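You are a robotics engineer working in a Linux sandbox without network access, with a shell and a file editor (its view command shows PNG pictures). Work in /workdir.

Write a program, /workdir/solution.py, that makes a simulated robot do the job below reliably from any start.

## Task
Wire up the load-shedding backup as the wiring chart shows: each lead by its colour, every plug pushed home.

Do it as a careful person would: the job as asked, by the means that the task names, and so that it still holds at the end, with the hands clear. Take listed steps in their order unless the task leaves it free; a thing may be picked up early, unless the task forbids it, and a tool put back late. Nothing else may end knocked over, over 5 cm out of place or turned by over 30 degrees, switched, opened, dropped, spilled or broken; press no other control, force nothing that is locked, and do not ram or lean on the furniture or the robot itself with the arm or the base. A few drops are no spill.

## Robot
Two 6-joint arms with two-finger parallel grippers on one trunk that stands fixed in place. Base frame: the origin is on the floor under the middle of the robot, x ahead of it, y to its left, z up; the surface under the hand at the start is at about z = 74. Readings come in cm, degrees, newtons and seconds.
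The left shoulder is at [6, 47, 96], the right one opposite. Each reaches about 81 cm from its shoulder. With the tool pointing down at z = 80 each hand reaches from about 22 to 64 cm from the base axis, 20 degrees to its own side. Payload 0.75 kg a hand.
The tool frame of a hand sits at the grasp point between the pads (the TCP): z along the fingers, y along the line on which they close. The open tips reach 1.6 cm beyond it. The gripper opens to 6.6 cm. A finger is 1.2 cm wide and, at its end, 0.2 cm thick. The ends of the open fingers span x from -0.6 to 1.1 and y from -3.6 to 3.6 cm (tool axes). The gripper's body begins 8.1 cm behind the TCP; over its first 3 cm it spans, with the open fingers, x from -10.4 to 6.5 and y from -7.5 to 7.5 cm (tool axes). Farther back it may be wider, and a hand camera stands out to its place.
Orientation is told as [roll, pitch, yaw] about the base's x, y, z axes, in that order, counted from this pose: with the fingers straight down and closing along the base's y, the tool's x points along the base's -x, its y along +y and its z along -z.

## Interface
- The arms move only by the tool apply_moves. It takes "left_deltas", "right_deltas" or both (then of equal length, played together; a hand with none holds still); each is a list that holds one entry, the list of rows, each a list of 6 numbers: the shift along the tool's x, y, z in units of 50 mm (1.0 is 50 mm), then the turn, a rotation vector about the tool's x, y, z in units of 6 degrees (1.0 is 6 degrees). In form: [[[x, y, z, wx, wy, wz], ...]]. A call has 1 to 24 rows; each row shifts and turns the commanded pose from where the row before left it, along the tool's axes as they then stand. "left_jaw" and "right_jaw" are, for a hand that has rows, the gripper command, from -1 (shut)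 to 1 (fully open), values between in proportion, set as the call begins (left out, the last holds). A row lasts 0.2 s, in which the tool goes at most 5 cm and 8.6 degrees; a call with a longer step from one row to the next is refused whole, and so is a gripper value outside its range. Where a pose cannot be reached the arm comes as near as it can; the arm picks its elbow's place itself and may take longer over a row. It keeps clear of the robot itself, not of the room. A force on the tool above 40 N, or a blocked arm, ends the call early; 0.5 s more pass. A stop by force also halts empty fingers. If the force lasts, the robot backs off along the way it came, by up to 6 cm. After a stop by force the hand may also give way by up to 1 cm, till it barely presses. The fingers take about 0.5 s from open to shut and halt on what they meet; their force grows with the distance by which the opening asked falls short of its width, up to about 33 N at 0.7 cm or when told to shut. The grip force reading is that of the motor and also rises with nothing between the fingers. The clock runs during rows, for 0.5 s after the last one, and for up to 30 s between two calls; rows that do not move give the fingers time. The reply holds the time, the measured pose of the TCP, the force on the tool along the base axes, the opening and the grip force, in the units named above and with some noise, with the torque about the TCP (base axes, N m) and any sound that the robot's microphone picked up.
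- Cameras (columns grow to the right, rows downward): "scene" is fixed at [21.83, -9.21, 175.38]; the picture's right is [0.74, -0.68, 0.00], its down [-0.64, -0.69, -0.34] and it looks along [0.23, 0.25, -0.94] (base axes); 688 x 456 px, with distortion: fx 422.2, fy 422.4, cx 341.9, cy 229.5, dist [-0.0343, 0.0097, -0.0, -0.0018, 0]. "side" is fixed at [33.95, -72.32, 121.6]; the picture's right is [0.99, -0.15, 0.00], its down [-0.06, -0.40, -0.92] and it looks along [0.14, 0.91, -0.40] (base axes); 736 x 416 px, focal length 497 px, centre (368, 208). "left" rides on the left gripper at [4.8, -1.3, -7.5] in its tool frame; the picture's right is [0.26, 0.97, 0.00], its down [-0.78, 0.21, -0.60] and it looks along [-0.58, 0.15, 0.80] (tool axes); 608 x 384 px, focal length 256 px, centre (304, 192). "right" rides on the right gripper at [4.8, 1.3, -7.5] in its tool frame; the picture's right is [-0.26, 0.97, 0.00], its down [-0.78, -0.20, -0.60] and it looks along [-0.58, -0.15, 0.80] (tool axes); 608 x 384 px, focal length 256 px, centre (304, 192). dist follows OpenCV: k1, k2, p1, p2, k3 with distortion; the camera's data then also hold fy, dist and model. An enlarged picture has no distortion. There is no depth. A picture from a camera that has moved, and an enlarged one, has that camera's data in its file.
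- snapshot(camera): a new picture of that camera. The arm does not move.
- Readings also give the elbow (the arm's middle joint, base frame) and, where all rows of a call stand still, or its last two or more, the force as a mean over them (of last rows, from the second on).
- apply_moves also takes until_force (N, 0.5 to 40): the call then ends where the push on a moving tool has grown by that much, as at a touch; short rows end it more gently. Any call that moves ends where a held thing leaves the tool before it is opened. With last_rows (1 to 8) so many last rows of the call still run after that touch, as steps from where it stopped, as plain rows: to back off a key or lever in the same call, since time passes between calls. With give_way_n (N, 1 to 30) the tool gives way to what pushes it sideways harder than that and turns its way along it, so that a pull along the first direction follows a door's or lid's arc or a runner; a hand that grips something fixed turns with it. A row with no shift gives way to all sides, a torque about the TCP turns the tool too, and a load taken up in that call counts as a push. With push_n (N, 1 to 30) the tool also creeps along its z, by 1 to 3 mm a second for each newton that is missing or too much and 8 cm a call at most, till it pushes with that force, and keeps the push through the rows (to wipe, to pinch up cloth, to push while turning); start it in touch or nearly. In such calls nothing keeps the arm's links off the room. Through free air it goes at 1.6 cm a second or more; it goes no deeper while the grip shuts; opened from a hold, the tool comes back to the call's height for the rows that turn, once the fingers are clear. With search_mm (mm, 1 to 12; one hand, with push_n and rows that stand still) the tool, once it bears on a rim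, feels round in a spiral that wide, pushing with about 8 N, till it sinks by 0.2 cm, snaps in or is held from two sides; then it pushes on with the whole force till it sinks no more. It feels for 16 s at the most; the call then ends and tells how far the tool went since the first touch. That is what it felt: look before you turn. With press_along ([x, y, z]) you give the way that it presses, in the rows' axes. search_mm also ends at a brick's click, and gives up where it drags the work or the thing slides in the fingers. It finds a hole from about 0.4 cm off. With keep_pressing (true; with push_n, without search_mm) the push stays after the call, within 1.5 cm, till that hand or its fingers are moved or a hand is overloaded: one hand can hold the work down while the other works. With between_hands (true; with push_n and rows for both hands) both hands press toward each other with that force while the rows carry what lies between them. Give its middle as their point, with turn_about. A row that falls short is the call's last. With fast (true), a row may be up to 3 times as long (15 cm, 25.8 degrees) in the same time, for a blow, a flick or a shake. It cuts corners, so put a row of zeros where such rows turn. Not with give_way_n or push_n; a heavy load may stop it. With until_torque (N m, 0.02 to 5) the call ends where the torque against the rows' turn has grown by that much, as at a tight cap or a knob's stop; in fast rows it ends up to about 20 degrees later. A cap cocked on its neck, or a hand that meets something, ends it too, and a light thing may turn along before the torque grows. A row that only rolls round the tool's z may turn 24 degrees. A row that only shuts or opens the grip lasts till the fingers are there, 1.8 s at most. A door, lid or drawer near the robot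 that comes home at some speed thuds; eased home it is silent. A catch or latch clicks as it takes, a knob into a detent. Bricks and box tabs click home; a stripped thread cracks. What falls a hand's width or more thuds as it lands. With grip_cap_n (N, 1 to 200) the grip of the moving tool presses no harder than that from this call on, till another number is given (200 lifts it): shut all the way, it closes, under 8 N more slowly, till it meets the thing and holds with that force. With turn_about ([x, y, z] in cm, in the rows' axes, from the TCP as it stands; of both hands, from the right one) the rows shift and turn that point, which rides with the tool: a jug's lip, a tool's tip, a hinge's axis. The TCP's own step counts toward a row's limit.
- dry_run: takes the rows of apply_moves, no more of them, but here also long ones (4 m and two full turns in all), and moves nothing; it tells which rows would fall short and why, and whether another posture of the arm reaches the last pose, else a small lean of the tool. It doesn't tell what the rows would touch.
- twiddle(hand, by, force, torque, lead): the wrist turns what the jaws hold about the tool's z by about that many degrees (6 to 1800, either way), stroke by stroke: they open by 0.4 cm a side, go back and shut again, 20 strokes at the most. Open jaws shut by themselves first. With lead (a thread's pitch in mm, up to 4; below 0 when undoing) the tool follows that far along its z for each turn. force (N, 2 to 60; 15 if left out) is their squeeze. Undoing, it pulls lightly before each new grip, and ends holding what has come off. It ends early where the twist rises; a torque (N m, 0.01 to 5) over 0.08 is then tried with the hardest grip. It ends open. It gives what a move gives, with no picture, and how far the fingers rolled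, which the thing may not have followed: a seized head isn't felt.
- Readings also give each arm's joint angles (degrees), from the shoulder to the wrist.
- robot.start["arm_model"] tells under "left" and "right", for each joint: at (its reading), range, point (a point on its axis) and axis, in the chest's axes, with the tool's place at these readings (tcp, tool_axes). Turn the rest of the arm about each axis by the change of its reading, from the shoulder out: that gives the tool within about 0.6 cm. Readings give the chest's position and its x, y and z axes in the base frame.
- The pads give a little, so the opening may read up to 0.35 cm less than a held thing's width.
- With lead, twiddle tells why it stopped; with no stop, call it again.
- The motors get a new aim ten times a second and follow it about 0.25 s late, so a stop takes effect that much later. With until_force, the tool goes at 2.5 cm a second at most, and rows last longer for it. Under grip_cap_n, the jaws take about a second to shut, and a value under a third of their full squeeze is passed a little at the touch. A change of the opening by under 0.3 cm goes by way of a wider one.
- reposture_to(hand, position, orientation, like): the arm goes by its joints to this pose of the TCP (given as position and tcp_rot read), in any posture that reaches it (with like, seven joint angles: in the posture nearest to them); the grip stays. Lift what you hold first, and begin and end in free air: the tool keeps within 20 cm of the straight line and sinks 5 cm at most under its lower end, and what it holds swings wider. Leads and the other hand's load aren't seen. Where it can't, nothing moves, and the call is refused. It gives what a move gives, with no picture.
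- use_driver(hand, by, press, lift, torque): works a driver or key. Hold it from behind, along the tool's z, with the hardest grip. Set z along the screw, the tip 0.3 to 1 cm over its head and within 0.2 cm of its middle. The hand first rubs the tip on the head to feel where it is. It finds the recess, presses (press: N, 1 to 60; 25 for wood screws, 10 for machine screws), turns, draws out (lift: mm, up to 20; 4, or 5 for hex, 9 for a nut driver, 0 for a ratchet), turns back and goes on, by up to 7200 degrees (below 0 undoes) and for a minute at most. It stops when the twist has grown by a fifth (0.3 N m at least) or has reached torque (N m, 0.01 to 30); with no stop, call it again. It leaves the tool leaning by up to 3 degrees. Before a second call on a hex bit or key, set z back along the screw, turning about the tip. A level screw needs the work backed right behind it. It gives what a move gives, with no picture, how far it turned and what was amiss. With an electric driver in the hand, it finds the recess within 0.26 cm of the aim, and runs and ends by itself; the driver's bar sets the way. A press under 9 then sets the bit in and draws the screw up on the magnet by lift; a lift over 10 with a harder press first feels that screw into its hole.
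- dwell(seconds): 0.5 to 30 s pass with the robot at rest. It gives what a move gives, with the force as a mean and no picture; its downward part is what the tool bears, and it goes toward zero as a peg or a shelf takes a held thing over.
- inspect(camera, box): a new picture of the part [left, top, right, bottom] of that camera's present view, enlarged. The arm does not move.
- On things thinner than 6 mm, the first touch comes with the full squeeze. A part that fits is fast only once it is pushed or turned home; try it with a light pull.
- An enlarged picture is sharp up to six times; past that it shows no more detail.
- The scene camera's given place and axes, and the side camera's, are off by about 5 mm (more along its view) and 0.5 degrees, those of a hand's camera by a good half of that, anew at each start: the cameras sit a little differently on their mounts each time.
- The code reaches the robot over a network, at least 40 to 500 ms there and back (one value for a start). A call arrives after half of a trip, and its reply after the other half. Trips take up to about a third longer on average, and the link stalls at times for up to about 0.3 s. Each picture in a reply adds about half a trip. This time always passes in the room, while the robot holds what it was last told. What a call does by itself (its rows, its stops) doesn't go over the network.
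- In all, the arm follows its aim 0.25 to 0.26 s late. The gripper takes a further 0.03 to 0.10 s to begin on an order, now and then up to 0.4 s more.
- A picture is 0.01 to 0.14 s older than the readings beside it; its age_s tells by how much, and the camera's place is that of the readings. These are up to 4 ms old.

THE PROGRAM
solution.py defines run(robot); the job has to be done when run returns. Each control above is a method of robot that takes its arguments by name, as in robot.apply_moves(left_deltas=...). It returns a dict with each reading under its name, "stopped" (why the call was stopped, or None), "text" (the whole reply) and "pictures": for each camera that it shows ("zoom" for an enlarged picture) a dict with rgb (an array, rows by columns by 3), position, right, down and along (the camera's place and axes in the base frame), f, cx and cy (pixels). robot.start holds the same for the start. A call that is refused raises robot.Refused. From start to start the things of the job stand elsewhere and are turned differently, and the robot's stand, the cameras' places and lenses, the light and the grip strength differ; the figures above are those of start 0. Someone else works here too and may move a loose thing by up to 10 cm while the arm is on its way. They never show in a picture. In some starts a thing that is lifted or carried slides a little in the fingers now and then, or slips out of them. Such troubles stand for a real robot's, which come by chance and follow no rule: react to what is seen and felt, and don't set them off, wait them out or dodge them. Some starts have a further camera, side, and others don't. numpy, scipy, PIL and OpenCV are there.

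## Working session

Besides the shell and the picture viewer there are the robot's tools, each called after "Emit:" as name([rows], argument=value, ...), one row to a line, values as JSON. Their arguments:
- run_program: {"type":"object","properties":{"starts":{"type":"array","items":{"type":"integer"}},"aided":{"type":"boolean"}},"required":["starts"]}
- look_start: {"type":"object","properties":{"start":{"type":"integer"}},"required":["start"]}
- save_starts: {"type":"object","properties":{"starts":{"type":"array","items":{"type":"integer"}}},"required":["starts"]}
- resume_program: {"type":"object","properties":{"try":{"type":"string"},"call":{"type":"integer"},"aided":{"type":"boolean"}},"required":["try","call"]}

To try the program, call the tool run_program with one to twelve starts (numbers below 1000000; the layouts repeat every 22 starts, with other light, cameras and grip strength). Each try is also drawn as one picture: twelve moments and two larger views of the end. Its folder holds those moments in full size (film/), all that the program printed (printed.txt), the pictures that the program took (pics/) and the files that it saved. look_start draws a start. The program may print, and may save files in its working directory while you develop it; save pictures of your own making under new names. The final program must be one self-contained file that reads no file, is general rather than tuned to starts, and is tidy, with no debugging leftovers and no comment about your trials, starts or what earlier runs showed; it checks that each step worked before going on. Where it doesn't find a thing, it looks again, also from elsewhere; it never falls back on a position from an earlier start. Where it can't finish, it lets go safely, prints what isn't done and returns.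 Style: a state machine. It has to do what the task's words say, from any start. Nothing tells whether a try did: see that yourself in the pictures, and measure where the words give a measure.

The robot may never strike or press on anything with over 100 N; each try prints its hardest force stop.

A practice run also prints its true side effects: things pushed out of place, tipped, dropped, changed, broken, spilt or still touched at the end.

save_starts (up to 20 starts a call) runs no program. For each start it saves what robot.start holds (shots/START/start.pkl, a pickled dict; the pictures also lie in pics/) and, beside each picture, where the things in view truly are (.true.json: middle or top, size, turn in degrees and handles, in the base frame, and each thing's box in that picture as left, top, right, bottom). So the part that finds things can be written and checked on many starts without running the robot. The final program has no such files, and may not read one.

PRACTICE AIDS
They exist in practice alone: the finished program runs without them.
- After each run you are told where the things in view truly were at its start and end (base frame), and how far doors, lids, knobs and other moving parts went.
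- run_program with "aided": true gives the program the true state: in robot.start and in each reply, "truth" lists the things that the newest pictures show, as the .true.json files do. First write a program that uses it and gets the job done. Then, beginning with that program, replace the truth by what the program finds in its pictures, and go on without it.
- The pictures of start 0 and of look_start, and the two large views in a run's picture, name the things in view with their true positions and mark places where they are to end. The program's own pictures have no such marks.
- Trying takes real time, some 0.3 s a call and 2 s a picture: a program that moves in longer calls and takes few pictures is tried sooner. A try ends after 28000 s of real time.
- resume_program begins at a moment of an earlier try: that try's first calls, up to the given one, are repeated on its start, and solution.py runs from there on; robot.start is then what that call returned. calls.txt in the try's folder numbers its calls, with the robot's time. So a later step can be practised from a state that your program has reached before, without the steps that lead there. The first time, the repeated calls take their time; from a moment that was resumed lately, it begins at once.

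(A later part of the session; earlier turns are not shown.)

```bash
cd /workdir && cat src/g_job.py
```

```text
# ---------------------------------------------------------------------------- the job

TRAVEL_Z, OVERLOOK_Z = 12.0, 42.0
PATIENCE = 16       # troubles with one lead before it is left undone


def seat(socket):
    """The pose of a plug that is home in the socket."""
    return Pose(np.eye(3), [0, SOCKETS[socket][0], SOCKET_HEIGHT])


def shape_for(socket):
    return SHAPES[SOCKETS[socket][1]]


def span_of(colour):
    """The y of a lead's left socket and of its right one."""
    return np.array([SOCKETS[socket][0] for socket in WIRING[colour]])


def side_of(colour):
    """1 for the lead that belongs at the row's left end, -1 for the one at its right end, else 0."""
    return int(span_of(colour).mean() / 25)


def remoteness(place, wish):
    """How far a place on the table is from the one wished for, ten degrees counting as a centimetre."""
    return np.linalg.norm(place.p - wish.p) + 0.1 * abs(place.heading - wish.heading)


@dataclass
class Errand:
    """One trip of one plug: to its socket, or only to a better place on the table."""
    plug: Sighting
    socket: str
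    aside: float = None     # if it is only being cleared out of the way: the y where it should lie
    spots: list = None      # if it is taken by the cord: where that may be pinched, the best first
    place: Pose = None      # where the plug is to be laid down, if not going to its socket
    arm: Arm = None
    pitch: float = 0.0
    held: Pose = None       # the plug in the hand's frame
    pushes: int = 0
    given_up: bool = False

    @property
    def shape(self):
        return self.plug.shape

    @property
    def colour(self):
        return self.plug.colour

    @property
    def behind(self):
        """How much of the lead hangs in front of the fingers."""
        return self.spots[0].behind if self.spots else 0.0

    @property
    def start(self):
        """Where the plug lies; if taken by the cord, where it would lie were the cord straight."""
        if not self.spots:
            return self.plug.level
        spot = self.spots[0].frame.p * [1, 1, 0]
        x, y, _ = self.plug.middle - spot
        R = turn(np.arctan2(y, x) * UP)
        return Pose(R, spot + R @ [self.behind, 0, self.shape.height / 2])

    def grasp(self, pitch):
        """The hand's pose in the plug's frame."""
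        if not self.spots:
            return self.shape.grasp(pitch)
        heading = self.spots[0].frame.heading
        heading += 180 * (abs(heading) > 100) - self.start.heading
        return Pose(euler(0, 0, heading), [-self.behind, 0, 0]) @ self.shape.grasp(pitch, -0.5)

    def holds(self):
        """Whether the fingers stand as far apart as what they should hold is wide."""
        if self.spots:
            return 0.1 < self.arm.width < 0.6
        return abs(self.arm.width + 0.12 - self.shape.width) < 0.16

    def hand_for(self, gap):
        """The hand's pose that puts the held plug's nose so far in front of its socket."""
        return seat(self.socket).shifted(-(gap + self.shape.nose) * AHEAD) @ self.held.inverse()


class Job:
    """The state machine. Each state does one step, checks it and returns the next state."""

    def __init__(self, robot):
        self.robot = robot
        self.fronts = Fronts()
        self.arms = [Arm(robot, side) for side in ("left", "right")]
        self.active = self.arms[0]
        self.errand = None
        self.loose = {colour: [] for colour in WIRING}
        self.home = set()
        self.troubles = dict.fromkeys(WIRING, 0)    # all the effort spent on each lead in vain
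        self.failures = dict.fromkeys(WIRING, 0)    # its setbacks since it was last moved
        self.row_found = self.checked = False

    # ---- what is known

    def empty_sockets(self, colour):
        return [socket for socket in WIRING[colour] if socket not in self.home]

    def open_leads(self):
        return [colour for colour in WIRING if self.empty_sockets(colour) and self.troubles[colour] < PATIENCE]

    def missing(self):
        return [colour for colour in self.open_leads()
                if len(self.loose[colour]) < len(self.empty_sockets(colour))]

    def sight(self, scene, colour):
        """The loose plugs of a colour in a picture; they replace what was known of them."""
        view, sockets = scene.view, self.empty_sockets(colour)
        seated = [view.project(seat(socket)([-1.4, 0, 0])) for socket in WIRING[colour] if socket in self.home]
        seen = [plug for plug in scene.plugs(colour, sorted({SOCKETS[socket][1] for socket in sockets}))
                if all(np.linalg.norm(view.project(plug.middle) - pixel)
                       > 1.5 * view.f / np.linalg.norm(plug.middle - view.pose.p) for pixel in seated)]
        older = [old for old in self.loose[colour] if not scene.vacated(old)
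                 and all(np.linalg.norm(old.middle - new.middle) > 2.5 for new in seen)]
        self.loose[colour] = (seen + older)[:len(sockets)]
        return seen[:len(sockets)]

    def forget(self, plug):
        self.loose[plug.colour] = [other for other in self.loose[plug.colour] if other is not plug]

    def stir(self):
        """Note that any loose lead may have moved."""
        for plugs in self.loose.values():
            for plug in plugs:
                plug.scene = None

    def take_bearings(self, arm, view):
        """Correct the arm's readings by the fronts in a picture; False if too little of them shows."""
        for reaches in ((0.8, 0.4, 0.2), (2.5, 1.0, 0.4, 0.2)):
            camera, spread, agreeing = self.fronts.fit(view, view.pose, *arm.expected_camera(), reaches)
            if agreeing >= 7:
                arm.correct(camera, spread)
                view.pose = camera
                return True
        return False

    # ---- plans

    def obstacles(self):
        """The devices and the plugs that stand out of them, as boxes."""
        return np.array(FURNITURE + [seat(socket)([[-4.4, -1.0, -0.8], [0, 1.0, 0.8]]) for socket in self.home])

    def tethered(self, point):
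        """The nearest point to which the hand can bring the lead without tugging at its other plug."""
        errand = self.errand
        for socket in self.home.intersection(WIRING[errand.colour]):
            anchor = seat(socket)(errand.shape.tail)
            slack = CORD_LENGTH - 6 - max(errand.behind + errand.shape.tail[0], 0)
            point = anchor + (point - anchor) * min(slack / np.linalg.norm(point - anchor), 1)
        return point

    def best_way(self, grasps, poses, liked):
        """The arm and the pitch that hold a plug at each of the poses most easily, or None."""
        obstacles, ways = self.obstacles(), []
        for arm in self.arms:
            for pitch, grasp in grasps.items():
                room = 7
                for pose in poses:
                    room = min(room, arm.room(pose @ grasp, obstacles)) if room > 2 else room
                ways += [(room - 0.12 * abs(pitch - liked), arm, pitch)] if room > 2 else []
        return max(ways, key=lambda way: way[0])[1:] if ways else None

    def way_home(self, start):
        socket = self.errand.socket
        grasps = {pitch: shape_for(socket).grasp(pitch) for pitch in range(-44, -15, 4)}
        return self.best_way(grasps, (start, seat(socket)), -28)

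    def way_to(self, errand, *places):
        grasps = {pitch: errand.grasp(pitch) for pitch in range(0, -41, -8)}
        return self.best_way(grasps, (errand.start, *places), -12)

    def tolerance(self):
        """How much of other cords may lie beside one that is pinched: more as the troubles grow."""
        return 0.05 + 0.1 * max(self.troubles[self.errand.colour] - 6, 0)

    def pinch_spots(self, least):
        """Where, at least so far behind the plug, its cord lies free and within reach; the best first."""
        plug = self.errand.plug
        liked = (8, 13, 6, 17)[self.failures[plug.colour] % 4]
        rated = [(plug.scene.clutter(plug.colour, spot), spot) for spot in plug.cord[::2] if spot.behind > least]
        rated.sort(key=lambda pair: pair[0] + 0.02 * abs(pair[1].behind - liked))
        return [spot for clutter, spot in rated
                if clutter < self.tolerance() and self.way_to(replace(self.errand, spots=[spot]))]

    def restful(self, place):
        """Whether the plug can be laid down so: with the fingers over the table and the cord at ease."""
        errand = self.errand
        hand, bow = place([-max(errand.behind, 3), 0, 0]), [-11, 0, 0]
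        return (hand[0] > 2 - TABLE_DEPTH and max(abs(hand[1]), abs(place.p[1])) < TABLE_SIDE - 2
                and np.allclose(self.tethered(hand), hand)
                and all(np.linalg.norm(place(bow) - seat(socket)(bow)) < CORD_LENGTH - 18
                        for socket in self.home.intersection(WIRING[errand.colour])))

    def places(self, xs, ys):
        """The restful poses of the plug with its middle on a grid."""
        spots = grid(xs, ys, (0, -25, 25, -50, 50, -85, 85))
        return list(filter(self.restful, (self.errand.shape.lying(spot, spot[2]) for spot in spots)))

    def first_usable(self, places):
        """The first place that the plug can be brought to, if possible one that leads on to its socket."""
        second_best = None
        for place in places:
            leads_on = self.way_home(place)
            if (leads_on or not second_best) and self.way_to(self.errand, place):
                if leads_on:
                    return place
                second_best = place
        return second_best

    def pairs(self, colour):
        """The lead's loose plugs with their sockets, matched so that it is not crossed over itself.

        The pair whose move drags the other plug less comes first, unless it keeps failing.
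        """
        plugs = sorted(self.loose[colour], key=lambda plug: -plug.middle[1])
        sockets, (left, right) = self.empty_sockets(colour), span_of(colour)
        if len(plugs) == 1:
            return [(plugs[0], sockets[0])]
        if all(plug.shape is not shape_for(socket) for plug, socket in zip(plugs, sockets)):
            plugs.reverse()
        right_first = abs(plugs[0].middle[1] - right - 22) < abs(left - plugs[1].middle[1] - 22)
        return list(zip(plugs, sockets))[::-1 if right_first != self.failures[colour] // 3 % 2 else 1]

    def lead_rank(self, colour):
        """A lead that is begun is finished first; the others go from the middle of the row outward."""
        return self.troubles[colour] // 5, len(self.loose[colour]), abs(span_of(colour).mean())

    def clearing(self, colour):
        """The errand that takes a plug of an outer lead beyond the inner ones, which would cover it."""
        side, inner = side_of(colour), [other for other in self.open_leads() if not side_of(other)]
        if not (side and inner) or len(self.loose[colour]) < 2 or self.troubles[colour] >= 5:
            return None
        taken = [y for other in inner for y in span_of(other)]
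        taken += [plug.pose([x, 0, 0])[1] for other in inner for plug in self.loose[other] for x in (0, -12)]
        free = min(max(side * y for y in taken) + 6, TABLE_SIDE - 13)
        pairs = sorted(self.pairs(colour), key=lambda pair: -side * pair[0].middle[1])
        outer, other = (side * plug.middle[1] for plug, _ in pairs)
        if outer < free:
            return Errand(*pairs[0], aside=side * (free + 9))
        return Errand(*pairs[1], aside=side * max(free - 1, outer - 9)) if other < free - 5 else None

    @staticmethod
    def caught(plug):
        """How far behind the plug its half of the cord last runs under another lead; or 0."""
        return max((behind for behind, _ in plug.under if behind < CORD_LENGTH / 2 + 4), default=0)

    # ---- moves that several states share

    def use(self, arm):
        """Make this the working arm, with the other one out of its way."""
        if self.active is not arm:
            self.park(self.active)
        self.active = arm

    def arm_near(self, y):
        return max(self.arms, key=lambda arm: (y - arm.offset[1]) * arm.outward)

    def rise(self, arm):
        """Up to travelling height, clear of the devices."""
        here = arm.pose
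        if here.p[2] < TRAVEL_Z - 2:
            lifted = drawn_back(here, 0, max(6.0 - here.p[2], 0)).shifted(2 * UP)
            arm.go(lifted, arm.upright([min(lifted.p[0], -7), lifted.p[1], TRAVEL_Z]))
        arm.unwind()

    def park(self, arm):
        self.rise(arm)
        arm.go(tool_at([31, 36 * arm.outward, TABLE_Z + 24] + arm.offset, -8))

    def view_from(self, arm, pose, at=None, zoom=1.0):
        """Bring the open hand to a pose high over the table and take a picture."""
        self.use(arm)
        self.rise(arm)
        arm.go(pose, opening=6.6)
        view = arm.look(at, zoom)
        self.take_bearings(arm, view)
        return view

    def overlook(self, y):
        """The table about this y from above, out of two pictures, as the fingers hide much of each."""
        arm = self.arm_near(y)
        self.use(arm)
        self.rise(arm)
        aside = np.clip((y - arm.offset[1]) * arm.outward, 11, 38) * arm.outward
        eye = np.array([3 - TABLE_DEPTH, aside + arm.offset[1], OVERLOOK_Z])
        lean = Pose(turn(np.arctan2(y - eye[1], OVERLOOK_Z) * AHEAD), np.zeros(3))
        views, hidden = [], []
        for pitch in (6, -12):
            hand = lean @ tool_at(np.zeros(3), pitch, -14 * arm.outward)
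            arm.go(hand.shifted(eye - hand(arm.eye.p)), opening=6.6)
            views.append(arm.look([eye[0] + OVERLOOK_Z * np.tan(np.radians(8 - pitch)), y, 0], 2))
            hidden.append(arm.fingers(views[-1]))
        scene = Scene(from_above(views, hidden, y))
        arm.table_tint = scene.table
        return scene

    def take_stock(self, y):
        """Bring the loose plugs about this y up to date, with the course of their cords."""
        scene = self.overlook(y)
        for colour in self.open_leads():
            self.sight(scene, colour)
            for plug in self.loose[colour]:
                if abs(plug.middle[1] - y) < 20:
                    scene.trace(plug)
                    plug.scene = scene if abs(plug.pose([-6, 0, 0])[1] - y) < 10 else None

    def gap_at(self, arm, socket):
        """How far the socket's plug stands off its front: infinite if it has none, None if unclear."""
        shape, home = shape_for(socket), seat(socket)
        scene = Scene(arm.look(home(shape.middle), 4), arm.table_tint)
        if self.fronts.shows_hole(scene.view, socket):
            return np.inf
        outline = Outline(scene.view, shape, scene.others(COLOUR_OF[socket], "white"))
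        pose, support = outline.best_fit(home, spread_of([0.4, 0.07, 0.07], [3, 2, 2]),
                                         np.outer([-0.5, -1.0], np.eye(6)[0]))
        return -pose.p[0] if support > 0.7 else None

    def watch(self, arm, y):
        """Bring the hand to where it sees the fronts about this y and the plugs in them."""
< truncated lines 330-449 >
...] + np.arange(-60, 61, 3))
        aim = self.first_usable(sorted(rough, key=lambda place: remoteness(place, wish)))
        if aim is None:
            raise Setback(f"there is no place to lay the {errand.colour} plug")
        scene = errand.plug.scene if abs(aim.p[1] - middle[1]) < 9 else self.overlook(aim.p[1])
        places = self.places(np.arange(-6.5, nearest, -1.5), aim.p[1] + np.arange(-14, 15)) + [aim]
        clear = scene.clearance(np.array([place(grid([0.5, -1.4, -3.5], 0, 0)) for place in places])).min(1)
        cost = [0.06 * remoteness(place, aim) for place in places]
        errand.place = self.first_usable(places[k] for k in np.argsort(cost - np.minimum(clear, 3.5))[:200]) or aim
        errand.arm, errand.pitch = self.way_to(errand, errand.place)
        return self.locate_cord if errand.spots else self.locate

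    def look_along(self, point):
        """A picture of the point along the line on which the fingers will come down."""
        errand = self.errand
        heading = heading_of(errand.start @ errand.grasp(errand.pitch))
        pose = errand.arm.facing(point, 22, min(errand.pitch + 25, 4), heading, 25)
        return Scene(self.view_from(errand.arm, pose, point, 1.4))

    def locate(self):
        """See the plug from near by, and that the fingers have room beside it."""
        errand = self.errand
        old = errand.plug
        scene = self.look_along(old.middle)
        known = self.loose[old.colour]
        self.forget(old)
        plug = next(filter(old.agrees_with, self.sight(scene, old.colour)), None)
        self.troubles[old.colour] += 0.1 if plug else 0.5
        if plug is None:
            if scene.vacated(old) or not scene.entangled(old):
                return self.choose
            self.loose[old.colour] = known
            return self.unthread
        errand.plug = plug
        plug.cord, plug.under, plug.scene = old.cord, old.under, old.scene
        if scene.entangled(plug):
            return self.unthread
        if plug.shape is not shape_for(errand.socket):
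            errand.socket = next(other for other in WIRING[old.colour] if other != errand.socket)
        elif errand.arm.room(errand.start @ errand.grasp(errand.pitch), self.obstacles()) > 1:
            return self.pick
        errand.place = None
        return self.plan if self.troubles[old.colour] < PATIENCE else self.choose

    def locate_cord(self):
        """See the spot on the cord from near by, and that no other cord comes between the fingers."""
        errand = self.errand
        old = errand.spots[0]
        scene = self.look_along(old.frame.p)
        spot = scene.cord_near(errand.colour, old)
        if spot is None:
            raise Setback(f"the {errand.colour} cord is not where it was seen")
        if scene.clutter(errand.colour, spot) > self.tolerance() + 0.05:
            errand.spots = [other for other in errand.spots if abs(other.behind - old.behind) > 2]
            return self.stage
        errand.spots[0] = spot
        hands = [pose @ errand.grasp(errand.pitch) for pose in (errand.start, errand.place)]
        if min(errand.arm.room(hand, self.obstacles()) for hand in hands) <= 0:
            raise Setback(f"the hand does not reach the {errand.colour} cord as it lies")
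        return self.pinch

    def pick(self):
        """Slide the fingers down beside the plug, looking once more on the way, and shut them."""
        errand = self.errand
        arm, shape, lying, grasp = errand.arm, errand.shape, errand.start, errand.grasp(errand.pitch)
        self.reach_for(arm, lying @ grasp, shape.width + CLEARANCE, [1.9])
        scene = Scene(arm.look(lying(shape.middle), 2.5), arm.table_tint)
        outline = Outline(scene.view, shape, arm.near_finger(scene.view) | scene.others(errand.colour, "white"))
        seen, support = outline.best_fit(lying, spread_of([0.5, 0.5, 0.25], [3, 3, 8]),
                                         np.vstack([np.eye(6)[:2], -np.eye(6)[:2]]) * 0.5)
        if support < 0.6:
            raise Setback(f"the {errand.colour} plug no longer lies where it was seen")
        R = euler(0, 0, seen.heading)
        lying = Pose(R, seen(shape.middle) - R @ shape.middle)
        arm.glide(drawn_back(lying @ grasp, 0, 0.7))
        arm.glide(lying @ grasp)
        errand.held = Pose(grasp.inverse().R, (arm.pose.inverse() @ lying).p * [1, 0, 1])
        arm.shut()
        return self.carry

    def pinch(self):
        """Pinch the cord gently, with the fingertips on the table."""
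        errand = self.errand
        grasp = errand.grasp(errand.pitch)
        self.reach_for(errand.arm, errand.start @ grasp, 1.8, [1.9, 0.7, -0.2])
        errand.held = grasp.inverse()
        errand.arm.shut(10)
        return self.carry

    # ---- the states: with a plug in the hand

    def carry(self):
        """Draw the plug out, lift it and bring it over the other leads to its socket or its new place."""
        errand = self.errand
        arm, here = errand.arm, errand.arm.pose
        if not errand.holds():
            raise Setback(f"the fingers shut to {arm.width} cm, not on the {errand.colour} lead")
        self.forget(errand.plug)
        self.stir()
        height = max(TRAVEL_Z, errand.behind + 5)
        if errand.place:
            point = errand.place([-4.5 if errand.spots else -2, 0, 0])
            heading = heading_of(errand.place @ errand.held.inverse())
        else:
            point, heading = [-8.5, 0.9 * seat(errand.socket).p[1]], 0
        out = drawn_back(here, 0 if errand.spots else 2.2, 0).shifted(0.6 * UP)
        up = drawn_back(out, 0, 3.5)
        arm.go(here.shifted(0.6 * UP), out, up,
               arm.upright(self.tethered(np.array([min(up.p[0], -8), up.p[1], height])), heading_of(here)),
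               arm.upright(self.tethered(np.array([*point[:2], height])), heading),
               pace=1.0 if errand.spots else 2.0)
        if not errand.holds():
            raise Setback(f"the {errand.colour} lead slipped out of the fingers")
        return self.put_down if errand.place else self.align

    def put_down(self):
        """Lay the held plug on the table, with the cord trailing behind it, and let go."""
        errand = self.errand
        arm, goal = errand.arm, errand.place @ errand.held.inverse()
        if errand.spots:
            trailing = goal.shifted(errand.behind * (0.65 * UP + 0.35 * errand.place.R[:, 0]))
            arm.go(arm.upright(self.tethered(trailing.p), heading_of(goal)), goal.shifted(2.5 * UP), pace=1.0)
            arm.glide(goal.shifted(1.0 * UP))
        else:
            arm.go(goal.shifted(2.5 * UP), pace=1.0)
            arm.glide(goal.shifted(0.2 * UP))
        arm.let_go()
        errand.held = None
        errand.plug = Sighting(errand.colour, errand.shape, errand.place)
        self.loose[errand.colour].insert(0, errand.plug)
        self.troubles[errand.colour] += 0.5
        self.failures[errand.colour] = 0
        return self.study

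    def measure_hold(self):
        """Find how the plug sits in the fingers; False if the picture does not show it."""
        errand = self.errand
        arm, shape = errand.arm, errand.shape
        scene = Scene(arm.look((arm.pose @ errand.held)(shape.middle), 3), arm.table_tint)
        if not errand.holds():
            raise Setback(f"the {errand.colour} plug is no longer between the fingers")
        expected = arm.pose @ errand.held
        outline = Outline(scene.view, shape, arm.near_finger(scene.view) | scene.others(errand.colour, "white"))
        slides = np.diag([0.5, 0, 0.35, 0, 0.25, 0])[[0, 2, 4]]
        pose, support = outline.best_fit(expected, spread_of([0.3, 0.04, 0.2], [0.7, 6, 0.7], expected.R),
                                         [*slides, *-slides])
        if support < 0.65:
            return False
        errand.held = arm.pose.inverse() @ pose
        hand = errand.hand_for(-shape.nose)
        if hand([TIP_FRONT, 0, TIP_REACH])[0] > -0.15 or not 0.2 < hand.R[0, 2] < 0.8 or arm.spare(hand) < 0:
            raise Setback(f"the {errand.colour} plug has slid in the fingers")
        return True

    def depth(self):
        """How far the held plug's nose is past the socket's mouth."""
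        errand = self.errand
        return (errand.arm.pose @ errand.held)([errand.shape.nose, 0, 0])[0]

    def align(self):
        """Take bearings from above the socket, then bring the nose up to the hole in a few legs."""
        errand = self.errand
        arm = errand.arm
        y = seat(errand.socket).p[1]
        for x, share, z in ((-6.0, 0.9, 11.0), (-8.0, 0.78, 13.0)):
            poses = [tool_at([x, share * y, z], pitch) for pitch in (-34, -30, -26, -22, -40)]
            arm.go(max(poses, key=lambda pose: min(arm.spare(pose), 4)), pace=2.0)
            if self.take_bearings(arm, arm.look()):
                break
        else:
            raise Setback(f"the front of {errand.socket} is not seen")
        arm.go(errand.hand_for(4.4).shifted(3.0 * UP), errand.hand_for(4.6), errand.hand_for(3.6), pace=1.5)
        seen = self.measure_hold()
        arm.glide(errand.hand_for(2.4))
        arm.glide(errand.hand_for(1.3))
        self.take_bearings(arm, arm.look())
        if not (self.measure_hold() or seen):
            raise Setback(f"the {errand.colour} plug does not sit in the fingers as it should")
        for gap in (0.7, 0.4, 0.15):
            arm.glide(errand.hand_for(gap))
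        return self.push

    def push(self):
        """Push the plug in till it snaps home; harder only if it is seen to be in the hole."""
        errand = self.errand
        arm, before = errand.arm, errand.arm.pose
        errand.pushes += 1
        if arm.press(20, 4 + 2 * errand.pushes):
            return self.release
        on_course = np.linalg.norm((arm.pose.p - before.p)[1:]) < 1.5
        if on_course and self.measure_hold() and self.depth() > 0.25:
            if arm.press(30, 2) or self.depth() > errand.shape.nose - 0.1:
                return self.release
        arm.go(arm.pose.shifted(-2.5 * AHEAD), errand.hand_for(3.5).shifted(2 * UP), pace=0.8)
        if errand.pushes == 3 or not on_course:
            raise Setback(f"the {errand.colour} plug does not go into {errand.socket}")
        arm.unwind()
        return self.align

    def release(self):
        """Let go, draw back and see that the plug stays home."""
        errand = self.errand
        arm = errand.arm
        arm.let_go()
        errand.held = None
        self.home.add(errand.socket)
        self.checked = False
        arm.go(drawn_back(arm.pose, 0, 3.5), pace=1.2)
        self.watch(arm, seat(errand.socket).p[1])
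        return self.judge(arm, errand.socket) or self.choose

    # ---- the states: checking and mending

    def judge(self, arm, socket):
        """Note whether the socket's plug is home; returns the state that mends it if it is only loose."""
        colour, gap = COLOUR_OF[socket], self.gap_at(arm, socket)
        if gap is None:
            self.watch(arm, 0.85 * seat(socket).p[1] + 2 * arm.outward)
            gap = self.gap_at(arm, socket)
        if gap is None or gap < 0.22:
            self.failures[colour] = 0
            return None
        print(f"The {colour} plug is not home in {socket}.")
        self.home.discard(socket)
        self.troubles[colour] += 1
        self.stir()
        if gap == np.inf or self.troubles[colour] >= PATIENCE:
            return None
        self.errand = Errand(Sighting(colour, shape_for(socket), seat(socket).shifted(-gap * AHEAD)), socket)
        return self.regrip

    def regrip(self):
        """Take hold again of a plug that hangs in its socket."""
        errand = self.errand
        way = self.way_home(errand.plug.pose)
        if not way:
            raise Setback(f"no hand reaches {errand.socket}")
        errand.arm, errand.pitch = arm, pitch = way
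        hand = errand.plug.pose @ errand.grasp(pitch)
        self.watch(arm, hand.p[1])
        self.reach_for(arm, hand, errand.shape.width + CLEARANCE, [1.9, 0.7, 0])
        errand.held = errand.grasp(pitch).inverse()
        arm.shut()
        if not errand.holds():
            raise Setback(f"the fingers shut to {arm.width} cm, not on the {errand.colour} plug")
        return self.push

    def check(self):
        """Look along the row at every plug that should be home."""
        for name, device in DEVICES.items():
            sockets = [socket for socket in SOCKETS if socket in self.home and socket.startswith(name)]
            arm = self.arm_near(device.y)
            if sockets:
                self.watch(arm, device.y)
            for socket in sockets:
                mend = self.judge(arm, socket)
                if mend:
                    return mend
        for arm in self.arms:
            arm.sounds.clear()
        self.checked = not self.open_leads()
        return self.choose

    def recover(self):
        """After a setback: lay what the hand holds back on the table, rise and choose afresh."""
        errand, arm = self.errand, self.active
        self.stir()
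        if errand:
            self.troubles[errand.colour] += 1
            self.failures[errand.colour] += 1
        if errand and errand.held:
            if not errand.given_up and arm.pose.p[2] > 3 and arm.width > 0.12:
                errand.given_up = True
                self.lay_back(arm, errand)
            errand.held = None
            arm.let_go()
        self.rise(arm)
        return self.choose if self.row_found else self.find_row

    def lay_back(self, arm, errand):
        """Lower the held lead to just over where it was taken up, but clear of the devices."""
        here, there = arm.pose, errand.start @ errand.grasp(errand.pitch)
        point = self.tethered(np.array([min(there.p[0], -8), there.p[1], TIP_REACH + 1.4]))
        back = here.shifted([min(-8 - here.p[0], 0), 0, 1])
        over = arm.upright([*point[:2], max(back.p[2], 8)], heading_of(there))
        arm.go(back, over, arm.upright(point, heading_of(there)), pace=1.0)

    def finish(self):
        """Hands clear of everything."""
        self.park(self.active)
        return None

    def work(self):
        """Run the states to their end; after too many setbacks, only get the hands clear."""
        state, setbacks = self.find_row, 0
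        while state and setbacks < 60:
            try:
                state = state()
            except (Setback, self.robot.Refused) as setback:
                print(f"Setback: {setback}.")
                setbacks += 1
                state = self.recover
            except GiveUp as reason:
                print(f"Cannot go on: {reason}.")
                state = self.finish
            if setbacks >= 50 and state in (self.choose, self.find_row):
                state = self.finish
        for colour in WIRING:
            for socket in self.empty_sockets(colour):
                print(f"Not done: the {colour} lead is not plugged into {socket}.")
```

```bash
cd /workdir && sed -n 328,452p src/g_job.py
```

```text
    def watch(self, arm, y):
        """Bring the hand to where it sees the fronts about this y and the plugs in them."""
        self.view_from(arm, tool_at([-7, y, 13], -28))

    def reach_for(self, arm, hand, opening, distances):
        """Come down along the fingers toward a pose, slowly from the given distances on."""
        arm.go(drawn_back(hand, 0, 5.0), opening=opening)
        arm.go(drawn_back(hand, 0, 3.6), pace=0.5)
        for distance in distances:
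            arm.glide(drawn_back(hand, 0, distance))

    # ---- the states: finding things

    def find_row(self):
        """Each arm learns where its camera sits on the hand and where the row of devices is."""
        for arm in self.arms:
            arm.go(tool_at([-24, 34 * arm.outward, 24], 0), opening=6.6)
        for arm in self.arms:
            eyes = []
            for y in (34, 29, 39, 24, 44):
                arm.go(tool_at([-24, y * arm.outward, 24], 0))
                view = arm.look(arm.pose([TIP_BACK, 0, TIP_REACH]), 2.2)
                eye = camera_on_hand(view, arm.mount, arm.width)
                if eye and any(np.linalg.norm(eye.p - other.p) < 0.1 for other in eyes):
                    arm.eye = eye
                    break
                eyes += [eye] if eye else []
            else:
                raise GiveUp(f"the {arm.side} camera does not show the fingertips")
        for arm in self.arms:
            self.use(arm)
            for x, y, pitch in ((-21, 20, -45), (-27, 14, -48), (-18, 28, -40), (-27, 30, -55)):
                arm.go(tool_at([x, y * arm.outward, 18], pitch))
                view = arm.look()
                view.pose, _, agreeing = self.fronts.search(view)
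                if agreeing >= 25 and self.take_bearings(arm, view):
                    break
            else:
                raise GiveUp(f"the {arm.side} camera does not show the row of devices")
        self.row_found = True
        return self.survey

    def survey(self):
        """Look over the table, from above and then from nearer by, till every loose plug is seen."""
        near = self.errand.plug.middle[1] if self.errand else -40
        for ys, close in (((-28, 0, 28), False), ((-48, -15, 15, 48), False), (range(-48, 49, 16), True)):
            for y in sorted(ys, key=lambda y: abs(y - near)):
                if not self.missing():
                    return self.choose
                if not close:
                    self.take_stock(y)
                    continue
                arm = self.arm_near(y)
                scene = Scene(self.view_from(arm, tool_at([-15, y, 18], -26, -14 * arm.outward)))
                for colour in self.missing():
                    self.sight(scene, colour)
        return self.search_sockets

    def search_sockets(self):
        """A plug that is not on the table may have stayed in its socket."""
        for colour in self.missing():
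            for socket in self.empty_sockets(colour):
                y = seat(socket).p[1]
                arm = self.arm_near(y)
                self.watch(arm, y)
                if self.gap_at(arm, socket) not in (None, np.inf):
                    self.home.add(socket)
                    return self.judge(arm, socket) or self.choose
            self.troubles[colour] += 5
            print(f"A {colour} plug is nowhere to be seen.")
        return self.choose

    def choose(self):
        """Decide what comes next."""
        if any("pop" in arm.sounds for arm in self.arms) or not (self.open_leads() or self.checked):
            return self.check
        if not self.open_leads():
            return self.finish
        if self.missing():
            return self.survey
        colour = min(self.open_leads(), key=self.lead_rank)
        clearings = map(self.clearing, WIRING) if len(self.loose[colour]) == 2 else ()
        self.errand = next(filter(None, clearings), Errand(*self.pairs(colour)[0]))
        return self.plan if self.errand.plug.scene else self.study

    def study(self):
        """See from above how the chosen plug and its cord lie now."""
        self.take_stock(self.errand.plug.pose([-6, 0, 0])[1])
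        self.troubles[self.errand.colour] += 0.1
        return self.choose

    # ---- the states: getting hold of a plug

    def plan(self):
        """Take the plug straight to its socket if its cord is free and one hand can do it."""
        errand = self.errand
        caught = self.caught(errand.plug)
        if self.failures[errand.colour] % 3 == 2 or (
                caught and self.troubles[errand.colour] < 8 and self.pinch_spots(caught + 1.5)):
            return self.unthread
        way = errand.aside is None and self.way_home(errand.start)
        if not way:
            return self.stage if self.way_to(errand) else self.unthread
        errand.arm, errand.pitch = way
        return self.locate

    def unthread(self):
        """Resolve to take the lead by its cord, which draws the plug out from under what hinders it."""
        errand = self.errand
        errand.spots = self.pinch_spots(max(self.caught(errand.plug) + 1.5, 4.5)) or self.pinch_spots(4.5)
        return self.stage

    def stage(self):
        """Find a clear spot on the table from which the plug can go on."""
        errand = self.errand
        if errand.spots == []:
            raise Setback(f"the {errand.colour} cord lies free nowhere within reach")
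        middle, nearest = errand.plug.middle, 36 + self.active.offset[0]
        wish = errand.shape.lying(middle, 0)
        if errand.aside is not None:
            wish = errand.shape.lying([-8, errand.aside], -8 * np.sign(errand.aside))
        rough = self.places(np.arange(-6.5, nearest, -3), wish.p[1] + np.arange(-60, 61, 3))
        aim = self.first_usable(sorted(rough, key=lambda place: remoteness(place, wish)))
        if aim is None:
            raise Setback(f"there is no place to lay the {errand.colour} plug")
```

```bash
cd /workdir && cat src/a_head.py src/f_arm.py
```

```text
"""Wire up the load-shedding backup: five leads, ten plugs, each pushed home.

The hand cameras do all the measuring. The printed fronts of the devices tell where a camera
truly is, the outline of a plug tells how it lies or sits in the fingers, and the arm is steered
by the difference. Lengths are in cm, in the base frame, unless something else is said.
"""
import re
from contextlib import suppress
from dataclasses import dataclass, replace

import cv2
import numpy as np
from scipy import ndimage
from scipy.spatial import cKDTree
from scipy.spatial.transform import Rotation

# ---------------------------------------------------------------------------- the things

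TABLE_Z = 74.0
TABLE_DEPTH, TABLE_SIDE = 30.0, 63.0                # from the middle of the fronts to the edges
CORD_LENGTH = 41.0
FEET, SOCKET_HEIGHT, NAME_HEIGHT = 0.3, 3.8, 1.43   # over the table
BEZEL = (2.2, 1.6)
TIP_REACH, TIP_BACK, TIP_FRONT = 1.6, 0.7, -0.3     # the end of a finger, in the tool's frame

CLEARANCE = 1.1                                     # the fingers open so much wider than a plug
SPECK = np.ones((3, 3), np.uint8)

# The wiring chart: the two sockets of each lead, the one farther left first.
WIRING = {
    "white": ("LAMP USB", "BATTERY USB"),
    "blue": ("BATTERY 9 V", "FIBRE 9 V"),
    "red": ("BATTERY 12 V", "ROUTER 12 V"),
    "yellow": ("FIBRE LAN", "ROUTER WAN"),
    "green": ("ROUTER LAN", "PHONE LAN"),
}
COLOUR_OF = {socket: colour for colour, sockets in WIRING.items() for socket in sockets}


@dataclass(frozen=True)
class Device:
    """A box in the row; y is counted along the row from the middle of the fibre box."""
    y: float
    width: float
    height: float
    grey: int
    letter_height: float
    sockets: tuple


DEVICES = {
    "LAMP": Device(37.5, 7, 5.5, 175, 1.165, (("USB", 0, "usb-c"),)),
    "BATTERY": Device(19.5, 19, 6.7, 30, 0.82,
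                      (("USB", 6, "usb-a"), ("9 V", 0, "barrel"), ("12 V", -6, "barrel"))),
    "FIBRE": Device(0, 12, 6.0, 192, 1.165, (("9 V", 3, "barrel"), ("LAN", -3, "network"))),
    "ROUTER": Device(-18.5, 18, 5.8, 71, 0.9,
                     (("12 V", 6, "barrel"), ("WAN", 0, "network"), ("LAN", -6, "network"))),
    "PHONE": Device(-36, 8, 5.7, 54, 1.055, (("LAN", 0, "network"),)),
}
SOCKETS = {f"{name} {label}": (device.y + y, kind)
           for name, device in DEVICES.items() for label, y, kind in device.sockets}
# What the hand must keep out of, by opposite corners: the boxes, the bulb, the handset, the aerials.
FURNITURE = [((-0.4, -42, -9), (30, 43, 7.6)), ((0.8, 34, 0), (30, 41, 12)),
             ((4.4, -40, 0), (30, -32, 16.2)), ((7.5, -42, 0), (30, 43, 30))]
HOLES = {"usb-c": (0.96, 0.38), "usb-a": (1.31, 0.56), "barrel": (0.66, 0.66),
         "network": (1.3, 0.91)}

# The lettering on the fronts: each sign's pitch and strokes, capitals being 69 high.
LETTERS = {
    "A": (72, "6,-10 35,75 66,-10|24,23 50,23"),
    "B": (72, "14,36 14,65 45,64 57,56 57,49 48,36 14,37 14,5 48,6 60,14 61,24 48,37"),
    "E": (67, "56,64 14,64 14,4 58,5|14,35 53,35"),
    "F": (61, "50,65 13,65 13,-9|13,32 48,32"),
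    "H": (72, "13,78 13,-9|58,78 58,-9|13,36 58,36"),
    "I": (28, "13,78 13,-9"),
    "L": (61, "14,78 14,4 52,4"),
    "M": (83, "12,-9 14,80 41,6 69,80 71,-9"),
    "N": (72, "13,-9 13,73 59,-5 59,78"),
    "O": (78, "39,66 18,58 10,34 19,11 39,3 60,11 69,35 59,59 39,66"),
    "P": (67, "14,-9 14,65 46,63 56,54 56,39 44,30 14,30"),
    "R": (72, "14,-9 14,65 48,64 60,55 59,41 48,32 14,32|43,30 68,-9"),
    "S": (67, "53,58 39,67 21,66 11,53 17,42 53,31 56,17 44,4 22,6 10,15"),
    "T": (61, "6,64 55,64|31,64 31,-9"),
    "U": (72, "14,78 13,21 20,9 37,3 52,10 59,20 59,78"),
    "V": (67, "5,77 33,-5 61,77"),
    "W": (94, "4,80 25,-9 47,74 68,-9 89,80"),
    "Y": (67, "5,78 33,29 62,78|33,30 33,-9"),
    "1": (56, "12,55 31,66 31,5|12,4 48,4"),
    "2": (56, "12,55 19,64 37,66 46,51 40,38 14,15 9,4 47,4"),
    "9": (56, "47,37 30,30 18,30 9,45 16,61 34,67 45,50 45,19 35,4 21,3 13,10"),
    " ": (28, ""),
}
KERNING = {"AT": -7, "WA": -5, "RY": -4}


class Setback(Exception):
    """A step did not work as it should."""


class GiveUp(Exception):
    """The job cannot go on."""


# ---------------------------------------------------------------------------- the arms

# Points on the half-open fingers, on the gripper's body and on the motor that stands out from it.
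HAND = np.vstack([
    *(grid([TIP_FRONT - 0.17 * up, TIP_BACK + 0.23 * up], np.linspace(-1, 1, 7) * (1.6 + 0.53 * up),
           TIP_REACH - up) for up in range(7)),
    grid([-1.5, 6.5], [-7.5, 0, 7.5], -8.1), grid([-10.4, -8, -5], [-3.5, 0, 3.5], [-8.1, -11])])


def heading_of(hand):
    return wrap(hand.heading + 180)


def drawn_back(hand, level, along):
    """The hand moved back over the table, and then back along its fingers."""
    return hand.shifted(-level * euler(0, 0, heading_of(hand))[:, 0] - along * hand.R[:, 2])


class Arm:
    """One arm, steered in the row's frame.

    The readings of its joints are each off by some angle. A Kalman filter learns these errors and
    the row's place from the bearings that the camera takes; what it leaves over is the `rest`.
    """
    REST = spread_of(0.1, 0.25)

    def __init__(self, robot, side):
        self.robot, self.side = robot, side
        self.outward = 1 if side == "left" else -1
        self.sounds, self.table_tint, self.adrift = [], None, False
        self._take(robot.start)
        self.aim = self.read
        self.offset, self.errors, self.rest = np.array([-55.0, 0.0, -TABLE_Z]), np.zeros(6), np.zeros(6)
        self.doubt = np.diag(np.r_[8, 10, 0.5, np.radians([1, 0.8, 0.8, 3, 2, 2])] ** 2)
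        self.camera = View(robot.start["pictures"][side])
        self.mount = self.eye = self.read.inverse() @ self.camera.read
        self._measure_links(robot.start["arm_model"][side], robot.start["chest position"])

    def _measure_links(self, model, chest):
        shoulder, elbow, wrist = np.array(model["point"])[[1, 3, 5]]
        self.shoulder = shoulder + chest
        self.upper_arm, self.forearm, self.hand = (
            np.linalg.norm(link) for link in (elbow - shoulder, wrist - elbow, model["tcp"] - wrist))
        lean = np.degrees(np.arccos((elbow - shoulder)[2] / self.upper_arm))
        self.most_lean = lean + model["range"][1][1] - model["at"][1]

    def _take(self, reply):
        side = self.side
        self.read = Pose(euler(*reply[f"{side}_tcp_rot"]) @ FINGERS_DOWN, reply[f"{side}_position"])
        self.angles = np.array(reply[f"{side}_joint angles"])
        self.width = reply[f"{side}_gripper_width"]
        self.reply = reply
        self._listen(reply)

    def _listen(self, reply):
        self.sounds += re.findall(r"\w+", " ".join(re.findall("heard:(.*)", reply.get("text", ""))))

    # ---- where the hand is

    def _joints(self, hand):
        """A point on each joint's axis, and the axes, for a pose of the hand in the base frame."""
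        wrist = hand([0, 0, -self.hand])
        span = wrist - self.shoulder
        length, outward = np.linalg.norm(span), unit(span * [1, 1, 0])
        cosine = (self.upper_arm ** 2 + length ** 2 - self.forearm ** 2) / (2 * self.upper_arm * length)
        lean = np.arccos(span[2] / length) - np.arccos(min(cosine, 1))
        elbow = self.shoulder + self.upper_arm * (np.sin(lean) * outward + np.cos(lean) * UP)
        across, forearm, fingers = np.cross(UP, outward), unit(wrist - elbow), hand.R[:, 2]
        return (np.array([self.shoulder, self.shoulder, elbow, wrist, wrist, wrist]),
                np.array([UP, across, across, forearm, unit(np.cross(forearm, fingers)), fingers]))

    def _skewed(self, hand, errors):
        """Where the hand comes when each joint is turned by its error."""
        points, axes = self._joints(hand)
        for point, R in zip(points[::-1], turn(axes * errors[:, None])[::-1]):
            hand = Pose(R, point - R @ point) @ hand
        return hand

    @property
    def pose(self):
        return self._skewed(self.read, self.errors).shifted(self.offset).nudged(self.rest)

    def as_read(self, pose):
        return self._skewed(pose.nudged(-self.rest).shifted(-self.offset), -self.errors)

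    def _slope(self):
        """How the camera's pose changes with the row's place and with the joints' errors."""
        points, axes = self._joints(self.read)
        levers = np.cross(axes, self.read(self.eye.p) - points)
        return np.hstack([np.eye(6)[:, :3], np.hstack([levers, axes]).T])

    def expected_camera(self):
        """Where the filter puts the camera, and the covariance of that."""
        slope = self._slope()
        return self.pose.nudged(-self.rest) @ self.eye, slope @ self.doubt @ slope.T + self.REST

    def correct(self, camera, spread):
        """Take in the camera's pose and covariance as a fit gave them that began from the expected ones."""
        expected, before = self.expected_camera()
        gain = self.doubt @ self._slope().T @ np.linalg.inv(before)
        step = gain @ camera.minus(expected)
        self.offset, self.errors, self.rest = self.offset + step[:3], self.errors + step[3:], np.zeros(6)
        self.doubt = self.doubt - gain @ (before - spread) @ gain.T
        self.rest = (camera @ self.eye.inverse()).minus(self.pose)

    def spare(self, pose):
        """The degrees that are left at this pose, to a joint's end or to the wrist's dead point."""
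        hand = self.as_read(pose)
        (shoulder, _, elbow, wrist, _, _), (_, across, _, forearm, hinge, fingers) = self._joints(hand)
        if np.linalg.norm(wrist - elbow) > self.forearm + 0.01 or np.linalg.norm((wrist - shoulder)[:2]) < 14:
            return -90.0
        lean, roll, bend, spin = np.degrees(np.arccos(np.clip(
            [unit(elbow - shoulder) @ UP, across @ hinge, forearm @ fingers, hinge @ hand.R[:, 1]], -1, 1)))
        return min(self.most_lean - lean, bend - 7, 120 - bend, 100 - roll, 160 - spin)

    def room(self, pose, obstacles):
        """The same for working at this pose and drawing back from it; nil if it meets an obstacle."""
        points = pose(HAND)[:, None]
        if np.all((points > obstacles[:, 0]) & (points < obstacles[:, 1]), axis=2).any():
            return 0.0
        return min(self.spare(pose), self.spare(drawn_back(pose, 2.2, 4.0)))

    def upright(self, point, heading=0.0):
        """The hand at a point or as near as it reaches, and steep: that keeps the wrist off its dead point."""
        inward = unit((self.shoulder + self.offset - point) * [1, 1, 0])
        poses = [(tool_at(point + short * inward, pitch, heading), short)
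                 for short in range(0, 13, 3) for pitch in range(0, -49, -8)]
        return max(poses, key=lambda pair: min(self.spare(pair[0]), 5) - pair[1])[0]

    def facing(self, point, distance, pitch, heading, ahead):
        """The hand's pose whose camera sees the point so many degrees ahead of the fingers' axis."""
        hand = tool_at(np.zeros(3), pitch, heading)
        sight = hand.R @ [-np.sin(np.radians(ahead)), 0, np.cos(np.radians(ahead))]
        return hand.shifted(point - distance * sight - hand(self.eye.p))

    def _finger(self, view, side, margin):
        inner, tip = self.width / 2 - margin, TIP_REACH + margin
        corners = np.vstack([grid([TIP_FRONT - margin, TIP_BACK + margin], [inner, inner + 0.3 + margin], tip),
                             grid([-1.3 - margin, 2.1 + margin], [inner, inner + 3.5 + margin], tip - 6)])
        return view.silhouette(self.pose(corners * [1, side, 1]))

    def near_finger(self, view):
        """A mask of the finger on the camera's side, which hides a part of what it holds."""
        return self._finger(view, np.sign(self.eye.p[1]), 0.04)

    def fingers(self, view):
        """A generous mask of both fingers."""
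        return self._finger(view, 1, 0.2) | self._finger(view, -1, 0.2)

    def _picture(self, at, zoom):
        if at is None:
            reply = self.robot.snapshot(camera=self.side)
        else:
            whole = np.array(self.camera.rgb.shape[1::-1])
            size = whole / zoom
            corner = np.clip(self.camera.project(at, self.pose @ self.eye) - size / 2, 0, whole - size)
            reply = self.robot.inspect(camera=self.side, box=np.r_[corner, corner + size].tolist())
        self._listen(reply)
        return View(reply["pictures"][self.side if at is None else "zoom"])

    def look(self, at=None, zoom=1.0):
        """A picture from the hand's camera at rest, enlarged around a point if one is given."""
        for _ in range(3):
            view, before = self._picture(at, zoom), self.read
            self.read = view.read @ self.mount.inverse()
            if np.linalg.norm(self.read.p - before.p) < 0.12:
                break
        view.pose = self.pose @ self.eye
        return view

    # ---- moving

    def _send(self, aims, opening=None, **options):
        """Command one row for each aim; returns why the rows were stopped, or None."""
        if opening is not None:
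            options[f"{self.side}_jaw"] = float(np.clip(opening / 3.3 - 1, -1, 1))
        for first in range(0, len(aims), 24):
            route = [self.aim, *aims[first:first + 24]]
            steps = [here.inverse() @ there for here, there in zip(route, route[1:])]
            rows = [np.r_[step.p / 5, np.degrees(rotvec(step.R)) / 6].tolist() for step in steps]
            self._take(self.robot.apply_moves(**{f"{self.side}_deltas": [rows]}, **options))
            self.aim = route[-1]
            if self.reply["stopped"]:
                self.aim = self.read
                return self.reply["stopped"]
        return None

    @staticmethod
    def _count(step, pace):
        return int(max(np.linalg.norm(step[:3]) / pace, np.degrees(np.linalg.norm(step[3:])) / 6)) + 1

    def _follow(self, aims, **options):
        stopped = self._send(aims, **options)
        if stopped:
            raise Setback(f"the {self.side} arm was {stopped}")

    def go(self, *poses, pace=3.0, **options):
        """Move through the poses, to within the play of the joints; pace is in cm a row."""
        for route in (poses, poses[-1:]):
            aims = [self.aim]
            for pose in route:
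                step = self.as_read(pose).minus(aims[-1])
                count, start = self._count(step, pace), aims[-1]
                aims += [start.nudged(step * (k + 1) / count) for k in range(count)]
            self._follow(aims[1:], **options)
            miss = self.aim.minus(self.read)
            if np.linalg.norm(miss[:3]) < 4 and np.linalg.norm(miss[3:]) < np.radians(9):
                return
            self.aim = self.read
        raise Setback(f"the {self.side} arm fell short of its goal")

    def glide(self, pose):
        """Ease on in the direction of the last move, so that friction keeps the lag as it is."""
        step = self.as_read(pose).minus(self.read)
        shares = np.linspace(0, 1, self._count(step, 0.4) + 4)[1:]
        self._follow([self.aim.nudged(step * share * (2 - share)) for share in shares])

    def shut(self, force=200):
        self._follow([self.aim] * 4, opening=0, grip_cap_n=force)

    def let_go(self):
        opening = self.width + CLEARANCE + 0.1
        if self._send([self.aim] * 3, opening=opening):
            self._follow([self.aim] * 3, opening=opening)

    def press(self, force, search):
        """Push toward the row, feeling round for a hole; True if something snapped in."""
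        heard, along, before = len(self.sounds), self.pose.R.T @ AHEAD, self.read
        if not self._send([self.aim] * 3, push_n=force, press_along=along.tolist(), search_mm=search):
            self.aim, self.adrift = self.aim.shifted(self.read.p - before.p), True
        return "snap" in self.sounds[heard:]

    def unwind(self):
        """Go to the aim by the joints if the wrist has flipped or a search has left the command astray."""
        waist, shoulder, _, elbow, roll, bend, _ = self.angles.tolist()
        if self.adrift or bend < 0 or abs(roll) > 110:
            self.adrift = False
            angles = Rotation.from_matrix(self.aim.R @ FINGERS_DOWN).as_euler("xyz", degrees=True)
            with suppress(self.robot.Refused):
                self._take(self.robot.reposture_to(
                    hand=self.side, position=self.aim.p.tolist(), orientation=angles.tolist(),
                    like=[waist, shoulder, 0, elbow, 0, 45, waist]))
```

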